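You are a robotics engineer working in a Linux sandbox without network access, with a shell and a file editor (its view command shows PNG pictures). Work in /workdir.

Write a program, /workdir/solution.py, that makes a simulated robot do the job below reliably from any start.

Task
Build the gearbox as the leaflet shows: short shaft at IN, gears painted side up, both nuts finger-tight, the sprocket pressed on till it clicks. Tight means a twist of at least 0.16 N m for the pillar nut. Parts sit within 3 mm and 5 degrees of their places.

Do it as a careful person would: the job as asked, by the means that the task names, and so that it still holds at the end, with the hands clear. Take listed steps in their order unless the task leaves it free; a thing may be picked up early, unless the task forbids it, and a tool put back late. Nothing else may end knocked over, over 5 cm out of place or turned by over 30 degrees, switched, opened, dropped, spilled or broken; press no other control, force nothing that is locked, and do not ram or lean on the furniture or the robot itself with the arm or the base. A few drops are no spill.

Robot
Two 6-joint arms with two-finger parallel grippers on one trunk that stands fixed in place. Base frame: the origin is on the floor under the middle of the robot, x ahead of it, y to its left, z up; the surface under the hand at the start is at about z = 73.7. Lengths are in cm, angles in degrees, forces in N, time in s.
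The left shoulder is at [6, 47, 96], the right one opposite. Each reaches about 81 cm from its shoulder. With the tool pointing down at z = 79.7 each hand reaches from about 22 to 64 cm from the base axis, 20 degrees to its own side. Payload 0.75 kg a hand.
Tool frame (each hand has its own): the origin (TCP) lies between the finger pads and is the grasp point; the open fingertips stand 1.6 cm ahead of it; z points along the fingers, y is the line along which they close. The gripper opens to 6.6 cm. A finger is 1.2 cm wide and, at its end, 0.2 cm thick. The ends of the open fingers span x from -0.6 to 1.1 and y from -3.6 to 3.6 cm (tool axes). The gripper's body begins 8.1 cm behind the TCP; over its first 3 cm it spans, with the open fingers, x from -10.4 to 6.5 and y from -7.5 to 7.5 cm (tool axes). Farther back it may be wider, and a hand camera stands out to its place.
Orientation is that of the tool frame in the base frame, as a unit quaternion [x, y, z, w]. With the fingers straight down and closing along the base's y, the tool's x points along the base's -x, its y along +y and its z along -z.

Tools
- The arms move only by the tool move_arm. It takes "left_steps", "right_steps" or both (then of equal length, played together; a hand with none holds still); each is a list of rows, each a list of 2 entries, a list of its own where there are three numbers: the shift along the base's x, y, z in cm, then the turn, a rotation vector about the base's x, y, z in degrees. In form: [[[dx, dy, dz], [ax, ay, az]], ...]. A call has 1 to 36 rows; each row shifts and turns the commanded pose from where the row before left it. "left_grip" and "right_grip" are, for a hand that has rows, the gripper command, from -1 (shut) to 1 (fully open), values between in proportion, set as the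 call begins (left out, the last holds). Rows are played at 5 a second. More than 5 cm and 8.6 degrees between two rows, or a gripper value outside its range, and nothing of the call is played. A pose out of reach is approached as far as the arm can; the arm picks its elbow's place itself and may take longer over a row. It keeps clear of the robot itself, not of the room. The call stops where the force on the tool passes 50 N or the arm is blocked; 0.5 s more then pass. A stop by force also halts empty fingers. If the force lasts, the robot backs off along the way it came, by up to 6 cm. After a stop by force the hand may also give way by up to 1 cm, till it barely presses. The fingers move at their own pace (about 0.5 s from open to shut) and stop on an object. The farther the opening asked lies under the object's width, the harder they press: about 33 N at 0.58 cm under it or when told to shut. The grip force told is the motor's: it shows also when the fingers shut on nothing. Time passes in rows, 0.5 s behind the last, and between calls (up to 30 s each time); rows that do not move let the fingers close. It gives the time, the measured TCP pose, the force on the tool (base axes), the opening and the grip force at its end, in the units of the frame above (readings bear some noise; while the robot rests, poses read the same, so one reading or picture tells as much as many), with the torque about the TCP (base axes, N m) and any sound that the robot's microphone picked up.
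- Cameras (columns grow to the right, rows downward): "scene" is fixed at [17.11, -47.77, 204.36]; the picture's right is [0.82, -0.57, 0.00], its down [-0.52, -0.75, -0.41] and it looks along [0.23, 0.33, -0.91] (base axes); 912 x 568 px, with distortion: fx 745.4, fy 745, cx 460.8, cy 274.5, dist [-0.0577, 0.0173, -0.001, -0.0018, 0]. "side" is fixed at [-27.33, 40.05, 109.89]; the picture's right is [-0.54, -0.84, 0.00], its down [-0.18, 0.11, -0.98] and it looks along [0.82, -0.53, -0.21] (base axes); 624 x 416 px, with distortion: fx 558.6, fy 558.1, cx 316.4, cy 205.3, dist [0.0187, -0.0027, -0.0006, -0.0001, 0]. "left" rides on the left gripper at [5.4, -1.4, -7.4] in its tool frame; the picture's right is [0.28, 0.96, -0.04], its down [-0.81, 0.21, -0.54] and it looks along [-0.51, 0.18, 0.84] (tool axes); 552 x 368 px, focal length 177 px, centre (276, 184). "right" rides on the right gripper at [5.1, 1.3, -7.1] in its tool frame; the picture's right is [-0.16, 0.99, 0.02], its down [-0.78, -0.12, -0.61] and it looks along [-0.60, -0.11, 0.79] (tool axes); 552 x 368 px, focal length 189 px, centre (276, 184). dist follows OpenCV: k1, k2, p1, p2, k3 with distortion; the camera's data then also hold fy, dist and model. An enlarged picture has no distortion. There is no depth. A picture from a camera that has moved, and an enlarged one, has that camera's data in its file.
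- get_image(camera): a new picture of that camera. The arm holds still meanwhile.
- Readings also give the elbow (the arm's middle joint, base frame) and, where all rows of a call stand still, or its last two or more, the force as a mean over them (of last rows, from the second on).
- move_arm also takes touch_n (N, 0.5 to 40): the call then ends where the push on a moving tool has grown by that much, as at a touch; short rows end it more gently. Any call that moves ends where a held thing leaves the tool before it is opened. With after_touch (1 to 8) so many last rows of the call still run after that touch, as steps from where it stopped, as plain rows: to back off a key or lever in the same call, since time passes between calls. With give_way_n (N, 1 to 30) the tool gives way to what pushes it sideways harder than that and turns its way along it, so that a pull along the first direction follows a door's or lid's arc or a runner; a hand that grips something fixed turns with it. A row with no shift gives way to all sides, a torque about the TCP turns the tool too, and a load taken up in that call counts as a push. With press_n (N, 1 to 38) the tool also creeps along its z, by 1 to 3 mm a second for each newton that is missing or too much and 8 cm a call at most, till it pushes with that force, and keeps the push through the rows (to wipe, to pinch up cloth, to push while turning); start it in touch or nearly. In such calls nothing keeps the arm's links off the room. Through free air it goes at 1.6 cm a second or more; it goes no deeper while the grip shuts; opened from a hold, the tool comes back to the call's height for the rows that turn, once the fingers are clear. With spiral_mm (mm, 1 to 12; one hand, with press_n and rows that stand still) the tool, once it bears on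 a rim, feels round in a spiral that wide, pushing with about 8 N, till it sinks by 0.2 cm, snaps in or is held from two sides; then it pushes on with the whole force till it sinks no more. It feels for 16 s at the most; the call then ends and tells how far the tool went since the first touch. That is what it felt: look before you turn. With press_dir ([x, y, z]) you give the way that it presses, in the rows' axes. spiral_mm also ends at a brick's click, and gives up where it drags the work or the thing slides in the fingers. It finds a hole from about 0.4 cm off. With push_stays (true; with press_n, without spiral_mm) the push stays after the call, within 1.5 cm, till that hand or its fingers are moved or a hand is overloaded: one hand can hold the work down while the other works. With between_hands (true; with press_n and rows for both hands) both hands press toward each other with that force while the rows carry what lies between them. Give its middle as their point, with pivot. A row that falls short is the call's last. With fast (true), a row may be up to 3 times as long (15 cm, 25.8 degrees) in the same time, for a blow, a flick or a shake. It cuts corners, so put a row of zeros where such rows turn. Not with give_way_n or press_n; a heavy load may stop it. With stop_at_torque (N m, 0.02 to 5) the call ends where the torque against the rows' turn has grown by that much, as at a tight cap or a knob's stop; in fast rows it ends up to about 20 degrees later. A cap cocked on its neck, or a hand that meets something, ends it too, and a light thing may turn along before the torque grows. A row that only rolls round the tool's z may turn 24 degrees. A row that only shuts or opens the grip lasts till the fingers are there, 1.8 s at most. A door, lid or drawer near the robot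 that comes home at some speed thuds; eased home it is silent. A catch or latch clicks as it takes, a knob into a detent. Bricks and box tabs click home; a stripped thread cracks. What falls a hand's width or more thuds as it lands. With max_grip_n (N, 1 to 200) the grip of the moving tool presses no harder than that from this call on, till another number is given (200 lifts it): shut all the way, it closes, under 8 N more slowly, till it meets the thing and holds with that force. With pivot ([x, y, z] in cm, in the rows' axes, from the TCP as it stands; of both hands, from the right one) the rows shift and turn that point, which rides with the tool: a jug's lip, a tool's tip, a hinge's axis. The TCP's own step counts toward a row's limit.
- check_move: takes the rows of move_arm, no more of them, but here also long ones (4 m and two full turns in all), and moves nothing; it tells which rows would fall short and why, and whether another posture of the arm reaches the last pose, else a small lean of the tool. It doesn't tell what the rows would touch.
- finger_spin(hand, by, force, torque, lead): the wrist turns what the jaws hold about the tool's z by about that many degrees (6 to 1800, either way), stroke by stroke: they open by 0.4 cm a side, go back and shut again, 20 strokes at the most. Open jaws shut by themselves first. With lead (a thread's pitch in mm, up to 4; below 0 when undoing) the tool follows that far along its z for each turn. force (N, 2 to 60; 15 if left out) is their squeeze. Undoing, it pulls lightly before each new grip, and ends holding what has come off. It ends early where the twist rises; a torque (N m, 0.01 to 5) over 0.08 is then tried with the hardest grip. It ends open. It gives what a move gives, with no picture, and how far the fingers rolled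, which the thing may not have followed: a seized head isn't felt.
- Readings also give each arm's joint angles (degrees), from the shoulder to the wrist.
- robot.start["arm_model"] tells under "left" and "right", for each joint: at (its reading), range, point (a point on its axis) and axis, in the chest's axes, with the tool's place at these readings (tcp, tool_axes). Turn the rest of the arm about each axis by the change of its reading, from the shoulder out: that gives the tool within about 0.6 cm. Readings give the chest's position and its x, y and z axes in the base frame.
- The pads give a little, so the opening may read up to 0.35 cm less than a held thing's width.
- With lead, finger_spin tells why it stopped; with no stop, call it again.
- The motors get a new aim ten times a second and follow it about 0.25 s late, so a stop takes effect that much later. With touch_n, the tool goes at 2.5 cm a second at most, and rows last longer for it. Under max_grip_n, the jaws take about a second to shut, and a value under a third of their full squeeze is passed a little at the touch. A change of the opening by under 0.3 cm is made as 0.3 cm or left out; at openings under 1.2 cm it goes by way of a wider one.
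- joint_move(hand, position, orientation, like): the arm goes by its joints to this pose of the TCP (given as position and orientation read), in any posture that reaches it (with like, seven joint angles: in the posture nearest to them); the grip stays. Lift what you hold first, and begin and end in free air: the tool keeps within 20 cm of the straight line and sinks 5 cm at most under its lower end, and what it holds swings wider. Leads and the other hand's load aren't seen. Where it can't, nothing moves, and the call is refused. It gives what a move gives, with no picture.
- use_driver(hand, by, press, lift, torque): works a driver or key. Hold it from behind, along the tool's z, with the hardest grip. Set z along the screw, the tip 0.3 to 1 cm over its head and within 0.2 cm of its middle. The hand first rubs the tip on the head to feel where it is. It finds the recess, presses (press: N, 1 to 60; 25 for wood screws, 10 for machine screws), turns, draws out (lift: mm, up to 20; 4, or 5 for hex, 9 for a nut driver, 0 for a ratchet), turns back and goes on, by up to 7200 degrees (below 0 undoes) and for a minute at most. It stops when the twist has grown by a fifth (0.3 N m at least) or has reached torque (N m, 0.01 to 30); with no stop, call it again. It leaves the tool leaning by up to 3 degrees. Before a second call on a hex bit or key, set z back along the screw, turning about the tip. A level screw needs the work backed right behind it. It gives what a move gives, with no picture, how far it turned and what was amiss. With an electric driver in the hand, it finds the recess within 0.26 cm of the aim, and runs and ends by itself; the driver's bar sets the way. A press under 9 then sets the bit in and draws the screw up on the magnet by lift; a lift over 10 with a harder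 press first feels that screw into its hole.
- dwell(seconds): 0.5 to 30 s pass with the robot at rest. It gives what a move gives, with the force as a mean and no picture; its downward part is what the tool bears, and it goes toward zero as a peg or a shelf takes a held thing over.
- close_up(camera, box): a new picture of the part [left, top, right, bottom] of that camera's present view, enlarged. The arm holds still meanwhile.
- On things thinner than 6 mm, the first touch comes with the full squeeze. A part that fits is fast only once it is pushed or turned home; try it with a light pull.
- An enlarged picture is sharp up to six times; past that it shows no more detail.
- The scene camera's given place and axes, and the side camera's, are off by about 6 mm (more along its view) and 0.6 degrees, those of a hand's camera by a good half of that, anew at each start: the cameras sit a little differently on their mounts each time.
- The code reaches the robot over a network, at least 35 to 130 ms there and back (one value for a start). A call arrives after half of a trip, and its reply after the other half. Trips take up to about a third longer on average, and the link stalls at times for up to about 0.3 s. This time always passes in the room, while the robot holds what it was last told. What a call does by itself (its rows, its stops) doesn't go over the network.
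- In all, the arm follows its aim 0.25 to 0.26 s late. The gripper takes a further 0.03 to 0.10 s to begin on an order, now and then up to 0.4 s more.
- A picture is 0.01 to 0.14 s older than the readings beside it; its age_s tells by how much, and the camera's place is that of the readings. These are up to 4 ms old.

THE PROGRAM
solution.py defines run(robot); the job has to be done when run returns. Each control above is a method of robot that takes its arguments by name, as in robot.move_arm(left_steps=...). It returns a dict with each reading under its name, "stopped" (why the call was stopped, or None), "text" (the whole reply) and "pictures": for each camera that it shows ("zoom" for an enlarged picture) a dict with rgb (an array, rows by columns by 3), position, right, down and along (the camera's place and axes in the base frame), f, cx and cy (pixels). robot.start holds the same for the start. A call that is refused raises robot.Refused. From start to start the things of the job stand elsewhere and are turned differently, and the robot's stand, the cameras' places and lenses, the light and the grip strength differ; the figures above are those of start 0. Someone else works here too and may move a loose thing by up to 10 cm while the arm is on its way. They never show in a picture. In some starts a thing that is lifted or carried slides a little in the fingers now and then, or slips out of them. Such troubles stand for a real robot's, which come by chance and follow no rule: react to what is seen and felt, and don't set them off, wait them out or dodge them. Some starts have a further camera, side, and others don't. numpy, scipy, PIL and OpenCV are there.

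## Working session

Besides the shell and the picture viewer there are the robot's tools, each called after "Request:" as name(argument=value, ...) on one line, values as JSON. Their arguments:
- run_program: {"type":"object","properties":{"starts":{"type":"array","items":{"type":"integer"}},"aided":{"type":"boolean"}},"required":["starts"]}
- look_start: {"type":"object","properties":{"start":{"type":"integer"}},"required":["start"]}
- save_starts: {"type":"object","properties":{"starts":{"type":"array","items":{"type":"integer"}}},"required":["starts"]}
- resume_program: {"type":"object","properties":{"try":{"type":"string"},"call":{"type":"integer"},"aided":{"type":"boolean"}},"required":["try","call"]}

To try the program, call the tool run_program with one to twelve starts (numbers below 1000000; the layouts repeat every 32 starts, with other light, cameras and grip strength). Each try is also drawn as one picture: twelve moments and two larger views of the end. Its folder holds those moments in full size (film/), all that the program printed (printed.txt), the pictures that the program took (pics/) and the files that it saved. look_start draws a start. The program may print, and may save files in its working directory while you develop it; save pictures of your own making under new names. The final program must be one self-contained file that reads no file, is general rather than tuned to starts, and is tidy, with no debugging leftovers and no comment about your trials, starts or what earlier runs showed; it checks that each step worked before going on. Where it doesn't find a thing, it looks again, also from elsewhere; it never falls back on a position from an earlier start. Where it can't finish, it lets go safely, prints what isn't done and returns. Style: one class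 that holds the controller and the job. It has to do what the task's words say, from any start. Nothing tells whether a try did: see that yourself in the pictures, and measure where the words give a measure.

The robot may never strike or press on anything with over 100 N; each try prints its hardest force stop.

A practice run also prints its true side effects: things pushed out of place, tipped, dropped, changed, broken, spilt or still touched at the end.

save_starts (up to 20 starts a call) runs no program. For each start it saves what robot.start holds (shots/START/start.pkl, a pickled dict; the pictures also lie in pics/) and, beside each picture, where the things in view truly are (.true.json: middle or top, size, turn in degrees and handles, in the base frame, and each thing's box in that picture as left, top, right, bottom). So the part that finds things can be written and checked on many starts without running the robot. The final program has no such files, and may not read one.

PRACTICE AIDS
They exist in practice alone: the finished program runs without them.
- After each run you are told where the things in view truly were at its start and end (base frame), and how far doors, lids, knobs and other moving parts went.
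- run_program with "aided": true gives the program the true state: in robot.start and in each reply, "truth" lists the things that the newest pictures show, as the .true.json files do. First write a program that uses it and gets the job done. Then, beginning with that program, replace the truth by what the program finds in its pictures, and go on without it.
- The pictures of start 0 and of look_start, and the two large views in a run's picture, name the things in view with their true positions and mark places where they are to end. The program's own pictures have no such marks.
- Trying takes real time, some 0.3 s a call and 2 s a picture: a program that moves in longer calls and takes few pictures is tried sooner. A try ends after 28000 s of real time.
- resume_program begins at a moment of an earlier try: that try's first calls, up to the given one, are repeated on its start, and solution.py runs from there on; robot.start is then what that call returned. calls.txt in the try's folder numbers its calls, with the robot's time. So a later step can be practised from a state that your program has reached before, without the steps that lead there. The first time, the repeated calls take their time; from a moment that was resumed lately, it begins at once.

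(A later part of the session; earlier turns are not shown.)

View /workdir/tmp/a.png

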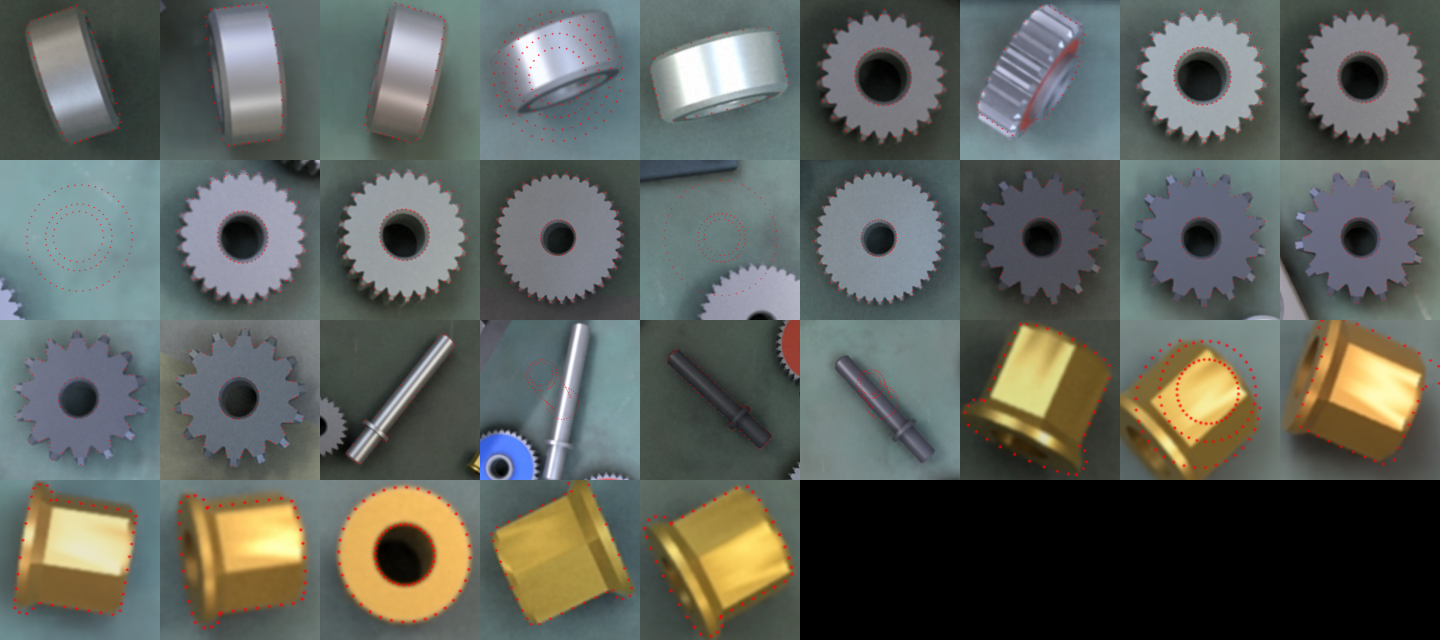

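```bash
cd /workdir && ls src && wc -l src/* && cat src/10_head.py src/20_math.py src/25_edges.py src/30_models.py
```

```text
10_head.py
20_math.py
25_edges.py
30_models.py
40_motion.py
45_sight.py
47_survey.py
50_plan.py
60_hand.py
70_job.py
99_tail.py
   18 src/10_head.py
   53 src/20_math.py
  238 src/25_edges.py
  179 src/30_models.py
  221 src/40_motion.py
  210 src/45_sight.py
  148 src/47_survey.py
  149 src/50_plan.py
  194 src/60_hand.py
  158 src/70_job.py
    3 src/99_tail.py
 1571 total
"""Builds the gearbox of the leaflet.  Lengths are in cm, angles in degrees.

The housing lies at the edge of the arms' reach, so parts are held with the tool leaning about its
closing line and the hand camera on top, from where it looks straight down on the fingertips.  The
arms' readings are only a first guess: every grasp and every fit is lined up by matching the edges
of the parts and of the housing in the hand camera's pictures.
"""
import re
from types import SimpleNamespace as Record

import cv2
import numpy as np
from scipy import ndimage
from scipy.spatial.transform import Rotation

SIDE = {"left": 1, "right": -1}
UP = np.array([0.0, 0.0, 1.0])


def turn(vector):
    return cv2.Rodrigues(np.radians(np.asarray(vector, float)))[0]


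def turn_of(matrix):
    return Rotation.from_matrix(matrix[:3, :3]).as_rotvec(degrees=True)


def pose(place=(0, 0, 0), axes=np.eye(3)):
    frame = np.eye(4)
    frame[:3, :3], frame[:3, 3] = axes, place
    return frame


def about_y(angle):
    return pose(axes=turn([0, angle, 0]))


def about_z(angle):
    return pose(axes=turn([0, 0, angle]))


def inverse(frame):
    return pose(-frame[:3, :3].T @ frame[:3, 3], frame[:3, :3].T)


def carry(frame, points):
    return np.asarray(points, float) @ frame[:3, :3].T + frame[:3, 3]


def raised(frame, height):
    return pose(UP * height) @ frame


def heading(vector):
    return np.degrees(np.arctan2(vector[1], vector[0]))


def wrap(angle, period=360):
    return (angle + period / 2) % period - period / 2


def length(vectors):
    return np.linalg.norm(vectors, axis=-1)


def between(first, second, share):
    """The pose that lies a share of the way from the first pose to the second."""
    swing = turn_of(second @ inverse(first))
    place = first[:3, 3] + share * (second[:3, 3] - first[:3, 3])
    return pose(place, turn(share * swing) @ first[:3, :3])


# An edge model has a row for each sample: its point, its tangent (the inside lies to the left, seen
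# from above) and the colour mix in which the inside is the brighter side.
ANY, LIGHT, DARK = (0, 0, 0), (0.33, 0.34, 0.33), (-0.33, -0.34, -0.33)
RED, YELLOW, BLUE = (0.7, -0.4, -0.3), (0.45, 0.25, -0.7), (-0.45, -0.25, 0.7)


def edge_rows(points, tangents, tone):
    return np.hstack([points, np.broadcast_to(tangents, points.shape), np.broadcast_to(tone, points.shape)])


def moved(rows, frame):
    return np.hstack([carry(frame, rows[:, :3]), rows[:, 3:6] @ frame[:3, :3].T, rows[:, 6:]])


def circle(radius, z, tone=ANY, centre=(0, 0), count=36):
    angle = np.arange(count) * 2 * np.pi / count
    out = np.stack([np.cos(angle), np.sin(angle), 0 * angle], 1)
    return edge_rows(radius * out + [*centre, z], np.cross(UP, out), tone)


def line(start, end, tone=ANY, count=10):
    start, end = np.array(start, float), np.array(end, float)
    shares = (np.arange(count)[:, None] + 0.5) / count
    return edge_rows(start + shares * (end - start), (end - start) / length(end - start), tone)


def oblong(half_x, half_y, z, tone=ANY, centre=(0, 0), trim=0.0, counts=(10, 20)):
    rows = []
    for sign in (1, -1):
        for ends, count in zip(([[half_x - trim, half_y], [trim - half_x, half_y]],
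                                [[half_x, trim - half_y], [half_x, half_y - trim]]), counts):
            rows.append(line(*[(*(sign * np.array(end) + centre), z) for end in ends], tone, count))
    return np.vstack(rows)


def flanks(radius, low, high, eye, tone=ANY, centre=(0, 0), count=8):
    """The two outlines of an upright cylinder."""
    toward = eye[:2] - centre
    spread = np.degrees(np.arccos(min(1.0, radius / max(length(toward), 1e-6))))
    rows = []
    for sign, ends in ((1, (low, high)), (-1, (high, low))):
        foot = turn([0, 0, heading(toward) + sign * spread])[:2, 0] * radius + centre
        rows.append(line((*foot, ends[0]), (*foot, ends[1]), tone, count if spread > 25 else 0))
    return np.vstack(rows)


def solid(x, y, radius, low, high, half=(0, 0), yaw=0):
    """An upright prism: a rectangle of the given half sides, grown all round by the radius."""
    return np.array([x, y, radius, low, high, *half, yaw], float)


def set_up(solids, frame, scale):
    """The solids of a thing, scaled and moved to its pose."""
    placed = np.array(solids) * ([scale] * 7 + [1])
    placed[:, :2] = carry(frame, placed[:, :3] * [1, 1, 0])[:, :2]
    return placed + [0, 0, 0, frame[2, 3], frame[2, 3], 0, 0, heading(frame[:3, 0])]


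def outside(solids, points):
    """How far the points lie beside and above each solid, with the solids along the last axis."""
    x, y, radius, _, high, half_x, half_y, yaw = np.transpose(solids)
    dx, dy = points[..., 0] - x, points[..., 1] - y
    cos, sin = np.cos(np.radians(yaw)), np.sin(np.radians(yaw))
    u, v = np.abs(cos * dx + sin * dy) - half_x, np.abs(cos * dy - sin * dx) - half_y
    beside = np.hypot(np.maximum(u, 0), np.maximum(v, 0)) + np.minimum(np.maximum(u, v), 0) - radius
    return beside, points[..., 2] - high


def in_sight(rows, eye, solids):
    """The rows of an edge model that no solid hides."""
    if not len(solids):
        return rows
    solids = np.array(solids)
    start, ray = rows[:, None, :3], (eye - rows[:, :3])[:, None]
    low, high = (np.clip((solids[:, k] - start[..., 2]) / ray[..., 2], 0, 1) for k in (3, 4))
    shares = low + np.linspace(0, 1, 9)[:, None, None] * (high - low)
    beside = outside(solids, start + shares[..., None] * ray)[0]
    return rows[~((beside < -0.02) & (high - low > 0.004)).any((0, 2))]


def view_of(picture):
    axes = np.stack([picture["right"], picture["down"], picture["along"]], 1)
    focal = np.array([picture["f"], picture.get("fy", picture["f"])])
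    centre = np.array([picture["cx"], picture["cy"]]) - 0.5
    image = cv2.GaussianBlur(picture["rgb"].astype(np.float32), (0, 0), 0.8)
    if "dist" in picture:
        lens = np.array([[focal[0], 0, centre[0]], [0, focal[1], centre[1]], [0, 0, 1]])
        image = cv2.undistort(image, lens, np.array(picture["dist"], float))
    return Record(image=image, frame=pose(picture["position"], Rotation.from_matrix(axes).as_matrix()),
                  focal=focal, centre=centre, masked=np.full(image.shape[:2], np.inf))


def project(view, points):
    """Pixels of points that are given in the camera's frame."""
    return points[..., :2] / np.maximum(points[..., 2:], 0.3) * view.focal + view.centre


def sample(image, pixels):
    flat = pixels.reshape(-1, pixels.shape[-2], 2).astype(np.float32)
    values = cv2.remap(image, flat, None, cv2.INTER_LINEAR, borderMode=cv2.BORDER_REPLICATE)
    return values.reshape(pixels.shape[:-1] + image.shape[2:])


def masking(view, points, distance=0.0):
    """The view without what lies in the points' outline and beyond a distance."""
    outline = cv2.convexHull(np.round(project(view, np.reshape(points, (-1, 3)))).astype(np.int32))
    cover = cv2.fillConvexPoly(np.zeros(view.masked.shape, np.uint8), outline, 1)
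    cover = cv2.polylines(cover, [outline], True, 1, 7)
    return Record(**{**vars(view), "masked": np.where(cover, np.minimum(view.masked, distance), view.masked)})


def visible(view, points):
    pixels, last = project(view, points), np.array(view.masked.shape[::-1]) - 1
    index = np.clip(np.round(pixels), 0, last).astype(int)
    inside = ((pixels > 3) & (pixels < last - 3)).all(-1) & (points[..., 2] > 1)
    return inside & (length(points) < view.masked[index[..., 1], index[..., 0]])


def draw_model(view, rows, frame):
    """Pixels, outward normals and rows of the model's samples that lie in the usable picture."""
    points = carry(frame, rows[:, :3])
    pixels = project(view, points)
    along = project(view, points + 0.01 * rows[:, 3:6] @ frame[:3, :3].T) - pixels
    along /= length(along)[:, None] + 1e-9
    keep = visible(view, points)
    return pixels[keep], along[keep, ::-1] * [-1, 1], rows[keep]


def contrast(change, tones):
    """Strength of colour changes in the wanted mix; any change counts where no mix is given."""
    return np.where(tones.any(-1), (change * tones).sum(-1), 0.58 * length(change))


def find_edges(view, pixels, normals, tones, reach):
    """Offset along each normal to the likeliest edge, and its strength."""
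    steps = np.arange(-int(reach) - 2, int(reach) + 3)
    across = np.array([-2.0, 0.0, 2.0])[:, None, None, None] * (normals[:, ::-1] * [1, -1])[:, None]
    colours = sample(view.image, pixels[:, None] + steps[:, None] * normals[:, None] + across).mean(0)
    response = contrast(colours[:, :-2] - colours[:, 2:], tones[:, None])
    left, middle, right = response[:, :-2], response[:, 1:-1], response[:, 2:]
    peaks = np.where((middle >= left) & (middle > right), np.maximum(middle, 0), 0)
    best = np.argmax(np.sqrt(peaks) * np.exp(-(steps[2:-2] / reach) ** 2), 1)
    left, middle, right, peak = (a[np.arange(len(best)), best] for a in (left, middle, right, peaks))
    return steps[2:-2][best] + np.clip(0.5 * (right - left) / (2 * middle - left - right + 1e-6), -0.5, 0.5), peak


def fit_edges(views, model, frame, freedom, reaches=(8, 5, 3, 2), prior=None):
    """Refines a thing's pose in the camera's frame.  `model` gives its edges as seen from a point, and
    `freedom` says how far it may shift and turn from the prior, along and about its own axes."""
    prior = frame if prior is None else prior
    pull = np.diag(1 / np.square(freedom))
    support, normal_matrix = 0.0, pull
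    for reach in reaches:
        rows = model(inverse(frame)[:3, 3])
        slopes, offsets, strengths = [np.zeros((0, 6))], [[]], [[]]
        for view in views:
            pixels, normals, seen = draw_model(view, rows, frame)
            if not len(seen):
                continue
            offset, strength = find_edges(view, pixels, normals, seen[:, 6:9], reach)
            points = carry(frame, seen[:, :3])
            side = normals * view.focal / points[:, 2:]
            way = np.column_stack([side, -(side * points[:, :2]).sum(1) / points[:, 2]]) @ frame[:3, :3]
            slopes.append(np.hstack([way, np.radians(np.cross(seen[:, :3], way))]))
            offsets.append(offset)
            strengths.append(strength)
        slopes, offsets, strengths = np.vstack(slopes), np.hstack(offsets), np.hstack(strengths)
        if len(offsets) < 12:
            return Record(frame=frame, support=0.0, count=0, spread=np.diag(np.square(freedom)))
        drift = inverse(prior) @ frame
        drift = np.r_[drift[:3, 3], turn_of(drift)]
        step = np.zeros(6)
        for width in (reach, 0.6 * reach, 0.4 * reach, 0.3 * reach):
            weights = 0.5 * strengths ** 2 / (strengths ** 2 + 60) / (1 + ((offsets - slopes @ step) / width) ** 2) ** 2
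            normal_matrix = slopes.T * weights @ slopes + pull
            step = np.linalg.solve(normal_matrix, slopes.T @ (weights * offsets) - pull @ drift)
        frame = frame @ pose(step[:3], turn(step[3:]))
        support = np.mean((np.abs(offsets - slopes @ step) < 1.0) & (strengths > 4))
    return Record(frame=frame, support=support, count=len(offsets), spread=np.linalg.inv(normal_matrix))


def plan_of(views, frame, half, step):
    """The pictures laid onto the xy plane of a frame, as far as `half` from its origin; later ones lie on top."""
    counts = np.round(np.broadcast_to(half, 2) / step).astype(int)
    grid = np.mgrid[-counts[0]:counts[0] + 1, -counts[1]:counts[1] + 1, :1][..., 0].transpose(1, 2, 0) * step
    image, seen = np.zeros(grid.shape, np.float32), np.zeros(grid.shape[:2], bool)
    points = carry(frame, grid)
    for view in views:
        if visible(view, points[::6, ::6]).any():
            inside = visible(view, points)
            blur = 0.4 * step * view.focal[0] / np.median(points[inside, 2])
            colours = sample(cv2.GaussianBlur(view.image, (0, 0), blur), project(view, points))
            exposure = (image[inside & seen].sum(0) + 1e4) / (colours[inside & seen].sum(0) + 1e4)
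            image[inside] = colours[inside] * exposure
            seen |= inside
    seen = ndimage.binary_erosion(seen)
    return Record(image=image, slopes=np.array(np.gradient(image, axis=(0, 1))) * seen[..., None], seen=seen,
                  frame=frame, grid=grid, step=step, eye=inverse(frame)[:3, 3], layers={})


def match_edges(plan, rows):
    """For each place of a plan, the share of the model's edges that show if the model is shifted there."""
    flat = [plan.eye[:2] + (points[:, :2] - plan.eye[:2]) * plan.eye[2] / (plan.eye[2] - points[:, 2:])
            for points in (rows[:, :3], rows[:, :3] + 0.01 * rows[:, 3:6])]
    sectors = np.round((heading((flat[1] - flat[0]).T) + 90) / 15).astype(int) % 24
    total, count = np.zeros((2, *plan.seen.shape), np.float32)
    for shift, sector, tone in zip(np.round(flat[0] / plan.step).astype(int), sectors, rows[:, 6:9]):
        key = (sector, *tone)
        if key not in plan.layers:
            slopes = (plan.slopes @ tone.astype(np.float32))[..., None] if tone.any() else 0.58 * plan.slopes
            inward = np.tensordot(turn([0, 0, 15 * sector])[:2, 0].astype(np.float32), slopes, 1)
            agreement = (inward * (np.abs(inward) if tone.any() else inward)).sum(-1) / ((slopes ** 2).sum((0, 3)) + 6)
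            plan.layers[key] = np.maximum(agreement, 0) ** 2
        source, target = (tuple(slice(max(k, 0), max(size + min(k, 0), 0)) for k, size in zip(way, total.shape))
                          for way in (shift, -shift))
        total[target] += plan.layers[key][source]
        count[target] += plan.seen[source]
    return total / np.maximum(count, 0.6 * len(rows) + 1)



def matches(plan, model, level, reach, yaws):
    """The best poses, in the camera's frame, of a thing whose foot is `level` under a plan; the best first."""
    stances = [pose(-UP * level) @ about_z(yaw) for yaw in yaws]
    scores = np.array([match_edges(plan, moved(model(carry(inverse(stance), plan.eye)), stance)) for stance in stances])
    best = scores.max(0) * (np.abs(plan.grid) <= reach).all(-1)
    peaks = np.argwhere((best == ndimage.maximum_filter(best, int(1.6 / plan.step))) & (best > 0))
    return [Record(score=best[i, j], frame=plan.frame @ pose(plan.grid[i, j]) @ stances[scores[:, i, j].argmax()])
            for i, j in sorted([*peaks, (0, 0)], key=lambda peak: -best[tuple(peak)])[:4]]


def paint_of(colour):
    hue, saturation, _ = cv2.cvtColor(np.float32([[colour]]), cv2.COLOR_RGB2HSV)[0, 0]
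    for paint, middle, spread, least in ((RED, -5, 28, 0.3), (YELLOW, 50, 27, 0.22), (BLUE, 220, 35, 0.36)):
        if abs(wrap(hue - middle)) < spread and saturation > least:
            return paint
    return ANY

# The kit's measures hold at its largest size; the scale of the kit at hand is measured.  The housing's
# frame lies on the table under its middle, with y pointing to IN.
IN, OUT, STUD = 2.1, -2.1, 7.4
DECK, PILLAR_TOP, STUD_TOP = 3.2, 8.3, 10.7
HOUSING_SOLIDS = [solid(0, 0, 0, 0, 0.5, (5.7, 11.2)), solid(0, 0, 0.5, 0, 2.7, (3.67, 8.29)),
                  solid(0, 0, 0, 0, DECK, (3.7, 8.3))]
HOUSING_SOLIDS += [solid(0, y, 1.09, DECK, PILLAR_TOP - 0.03) for y in (STUD, -STUD)]
HOUSING_SOLIDS += [solid(0, y, 0.38, PILLAR_TOP, STUD_TOP - 0.1) for y in (STUD, -STUD)]
HOUSING_SOLIDS += [solid(x, y, 0.5, 0, 0.95) for x in (4.755, -4.755) for y in (10.255, -10.255)]
RIB_SOLID = solid(0, 0, 0, 0, 2.75, (4.7, 7.7))
HOLDER_SOLIDS = [solid(0, 0, 0, 0, 2.55, (1.8, 5.0)), solid(0, 0, 0, 0, 0.55, (3.7, 1.15))]
SOCKETS = [(0, 2.8, 0.42), (0, -2.8, 0.42)]
LEAFLET_SOLIDS = [solid(9.5 + step, 0, 0, 0, 3 * step + 2.5, (9.5 - step, 23)) for step in range(9)]


def housing_edges(eye):
    rows = [oblong(5.7, 11.2, 0.5, ANY, trim=0.3), oblong(4.17, 8.79, 2.74, LIGHT, trim=0.8)]
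    for sign in (1, -1):
        seat, pillar = (0, sign * IN), (0, sign * STUD)
        rows += [circle(0.51, 0.95, LIGHT, (sign * 4.755, y), 12) for y in (10.255, -10.255)]
        rows += [circle(1.485, DECK, YELLOW, seat), circle(0.72, DECK, BLUE, seat, 16),
                 circle(1.092, 8.28, ANY, pillar, 24), flanks(1.092, DECK, 8.28, eye, ANY, pillar),
                 circle(0.4, 10.6, ANY, pillar, 12), flanks(0.38, 8.3, 10.1, eye, DARK, pillar)]
        for y in np.arange(-3, 4) * 2.5:
            for ends in ([[4.68, -0.1], [4.68, 0.1]], [[4.3, -0.18], [4.55, -0.18]], [[4.55, 0.18], [4.3, 0.18]]):
                rows.append(line(*[(sign * dx, y + sign * dy, 2.75) for dx, dy in ends], LIGHT, 1))
    return np.vstack(rows)


def holder_edges(eye):
    rows = [oblong(1.81, 5.02, 2.55, YELLOW, trim=0.2)]
    for sign in (1, -1):
        rows += [circle(0.95, 2.88, BLUE, (0, sign * 2.8), 16), circle(0.46, 0.57, LIGHT, (sign * 3.0, 0), 12)]
    return np.vstack(rows)


def variant(kind, **changes):
    return Record(**{**vars(kind), **changes})


# A kind of part is gripped across its `width` at the height `nip`, with one of its `leans` (the best first).  It looks
# the same every `period` degrees (0: all round), and shows its `paint` on the ring `face` (radius, height).  If it has
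# fallen over, it is righted by a `roll` about the closing line and let go at the height `drop`.
STANDING = Record(paint=ANY, period=0, leans=(30, 24, 35, 17, 40, 10, 46, 53, 60), roll=0, drop=0)


def teeth(count, z, root, waist, tip, samples):
    """A ring of teeth, given by the radius and half width of a tooth at three places."""
    corners = [(radius, sign * half, z) for sign in (-1, 1) for radius, half in (root, waist, tip)[::-sign]]
    tooth = np.vstack([line(*corners[k:k + 2], ANY, 1 if k == 2 else samples) for k in (0, 2, 4)])
    return np.vstack([moved(tooth, about_z(360 * k / count)) for k in range(count)])


def silhouette(cylinders, eye, tone):
    rows = []
    for radius, low, high in cylinders:
        rows.append(flanks(radius, low, high, eye, tone, count=int(np.clip(7 * (high - low), 2, 22))))
        for z, sign in ((low, -1), (high, 1)):
            rim = circle(radius, z, np.multiply(tone, np.sign(eye[2] - z)), count=24)
            facing = np.cos(np.radians(heading(rim[:, :2].T) - heading(eye)))
            rows.append(rim[facing * sign * np.sign(eye[2] - z) < -0.3])
    return np.vstack(rows)


def lying(kind, cylinders, axis, tilt=0, **changes):
    """A round part on its side, with its top toward y and its axis at a height."""
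    rest = pose(UP * axis, turn([-90 - tilt, 0, 0])) @ pose(-UP * kind.nip)
    paint = kind.paint if kind.shape == "nut" else ANY
    inside = [solid(0, 0, radius - 0.01, low + 0.01, high - 0.01) for radius, low, high in cylinders]

    def edges(eye):
        eye = carry(inverse(rest), eye)
        rows = silhouette(cylinders, eye, paint)
        way = eye - rows[:, :3]
        beyond = rows[:, None, :3] + np.linspace(-2, 2, 41)[:, None] * (way / length(way)[:, None])[:, None]
        beside, above = outside(inside, beyond[..., None, :])
        return moved(rows[~((beside < 0) & (above < 0) & (beyond[..., 2:] > np.array(inside)[:, 3])).any((1, 2))], rest)

    body = solid(0, kind.height / 2 - kind.nip, 0, 0, 0.9 * axis, (0.4 * kind.width, kind.height / 2 - 0.15))
    return variant(kind, edges=edges, height=axis, nip=axis - 0.25, face=(0.4, 1.5 * axis), paint=paint, solids=[body],
                   period=360, leans=(-46, -50, -40, -33), roll=90 + tilt, drop=0.6, **changes)


def upside_down(kind, rows, **changes):
    solids = [solid(0, 0, radius, kind.height - high, kind.height - low - 0.05) for _, _, radius, low, high, *_ in kind.solids]
    return variant(variant(kind, edges=lambda eye: rows, solids=solids, leans=(44, 38, 30), roll=-118, drop=3.8), **changes)


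def shaft_guises(name, height):
    def edges(eye):
        return np.vstack([circle(0.95, 2.47), circle(0.45, height, LIGHT, count=24), circle(0.6, height - 0.15),
                          flanks(0.6, 2.5, height - 0.2, eye, count=14), flanks(0.6, 0.2, 2.2, eye, count=4)])
    kind = variant(STANDING, name=name, shape="shaft", edges=edges, height=height, width=1.2, nip=height - 1.7,
                   face=(0.3, height), solids=[solid(0, 0, 0.59, 0, height - 0.15), solid(0, 0, 0.95, 2.2, 2.47)])
    return [kind, lying(kind, [(0.6, 0.03, height - 0.03), (0.95, 2.2, 2.47)], 0.69, 3)]


def gear_guises(name, count, tone):
    pitch = 0.07 * count
    rows = np.vstack([circle(pitch - 0.214, 1.11, tone, count=48), circle(0.96, 1.25, np.negative(tone)),
                      circle(0.722, 1.4, DARK, count=24)])
    kind = variant(STANDING, name=name, shape="gear", edges=lambda eye: rows, height=1.4, width=2 * pitch, nip=0.55,
                   face=(pitch / 2 + 0.39, 1.11), paint=tone,
                   solids=[solid(0, 0, pitch + 0.12, 0.3, 1.1), solid(0, 0, 0.95, 0, 1.25)])
    back = [circle(0.722, 1.4, DARK), teeth(count, 1.4, (pitch - 0.12, 0.15), (pitch + 0.1, 0.06), (pitch + 0.13, 0.04), 1)]
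    return [kind, upside_down(kind, np.vstack(back), period=360 / count, paint=ANY),
            lying(kind, [(pitch + 0.05, 0, 1.1), (0.92, 1.1, 1.4)], pitch)]


def bearing_guises():
    rows = np.vstack([circle(1.4, 1.16), circle(1.166, 1.3, DARK), circle(0.904, 1.3, LIGHT),
                      circle(0.62, 1.2, DARK, count=24)])
    kind = variant(STANDING, name="bearing", shape="bearing", edges=lambda eye: rows, height=1.3, width=2.8, nip=0.5,
                   face=(1.28, 1.3), solids=[solid(0, 0, 1.4, 0, 1.16)])
    return [kind, lying(kind, [(1.39, 0.06, 1.24)], 1.4)]


def plate_guises():
    rows = np.vstack([oblong(2.08, 8.56, 1.2, LIGHT, trim=0.2, counts=(8, 30))]
                     + [circle(1.505, 1.2, DARK, (0, y), 30) for y in (IN, OUT)]
                     + [circle(0.585, 1.2, DARK, (0, y), 20) for y in (STUD, -STUD)])
    return [variant(STANDING, name="plate", shape="plate", edges=lambda eye: rows, height=1.2, width=4.2, nip=0.5,
                    period=180, face=(0.3, 1.2), solids=[solid(0, 0, 0, 0, 1.2, (2.1, 8.6))])]


def nut_guises():
    rows = np.vstack([circle(0.622, 1.4, LIGHT), circle(0.397, 1.4, DARK), circle(0.845, 0.1, YELLOW)])
    kind = variant(STANDING, name="nut", shape="nut", edges=lambda eye: rows, height=1.4, width=1.5, nip=0.7,
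                   face=(0.51, 1.4), paint=YELLOW, solids=[solid(0, 0, 0.72, 0.3, 1.35), solid(0, 0, 0.84, 0, 0.1)])
    back = np.vstack([circle(0.845, 1.4, YELLOW), circle(0.38, 1.4, DARK)])
    return [kind, upside_down(kind, back, width=1.6, nip=0.8, roll=-90, drop=0.5),
            lying(kind, [(0.68, 0.22, 1.36), (0.845, 0, 0.2)], 0.78, 3)]


def sprocket_guises():
    tooth = (1.75, 0.32), (2.05, 0.22), (2.32, 0.1)
    rows = np.vstack([circle(0.72, 1.5, DARK, count=20), circle(1.171, 1.5, LIGHT, count=28), teeth(14, 0.48, *tooth, 2)])
    kind = variant(STANDING, name="sprocket", shape="sprocket", edges=lambda eye: rows, height=1.5, width=2.5, nip=0.85,
                   period=360 / 14, face=(1.45, 0.5), solids=[solid(0, 0, 2.3, 0, 0.4), solid(0, 0, 1.25, 0, 1.4)])
    back = np.vstack([circle(0.72, 1.5, DARK, count=20), teeth(14, 1.5, *tooth, 2)])
    return [kind, upside_down(kind, back, width=4.5, nip=0.9)]


def finger_corners(opening, sign, back):
    """A finger's cross-section at some distance from its tip: near outer, near inner, far inner, far outer."""
    near, far = 0.809 + 0.196 * back, -0.186 - 0.353 * back
    inner, outer = sign * (opening / 2 + np.array([-0.011 + 0.098 * back, 0.16 + 0.448 * back]))
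    return np.array([[x, y, 1.634 - back] for x, y in ((near, outer), (near, inner), (far, inner), (far, outer))])


def finger_root(opening, sign):
    profile = ((1.7, -3.2), (2.15, -3.6), (2.35, -4.4), (2.0, -7.0), (-2.5, -7.0), (-2.3, -3.2))
    return np.array([[x, sign * (opening / 2 + y), z] for x, z in profile for y in (0.65, 2.7)])


def finger_edges(opening):
    rows = []
    for sign in (1, -1):
        tip, root = finger_corners(opening, sign, 0), finger_corners(opening, sign, 2.5)
        for ends, count in (((root[0], tip[0]), 16), ((tip[1], tip[2]), 6), ((tip[2], root[2]), 16)):
            rows.append(line(*ends[::sign], DARK, count))
    return np.vstack(rows)


def gripper_balls(opening, camera):
    """Balls (x, y, z, radius) in the tool's frame that cover the gripper, with a margin away from the tips."""
    balls = [(*camera, 1.9)]
    for sign in (1, -1):
        for back in (0, 0.5, 1, 1.6, 2.3, 3, 3.8, 4.6, 5.4):
            corners = finger_corners(opening, sign, back)
            balls += [(*point, 0.05 * back) for point in np.vstack([corners, (corners + np.roll(corners, 1, 0)) / 2])]
        balls += [(x, sign * (opening / 2 + 2), z, 1.6) for x in (-1.6, 0, 1.6) for z in (-4.8, -6.8)]
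        balls += [(x * (1.9 - 0.1 * y), sign * y, -9.2, 1.7) for x in (-1, 0, 1) for y in (0.9, 2.7, 4.6, 6.5)]
        balls += [(x, sign * 1.2, z, 1.7) for x, z in ((-3.5, -11.5), (-6, -12.8), (-8, -12), (-10.1, -10.9),
                                                       (-10.8, -12.3), (-8.5, -14))]
    balls += [(0, 0, z, 4) for z in (-13, -16.5, -20)]
    return np.array(balls)
```

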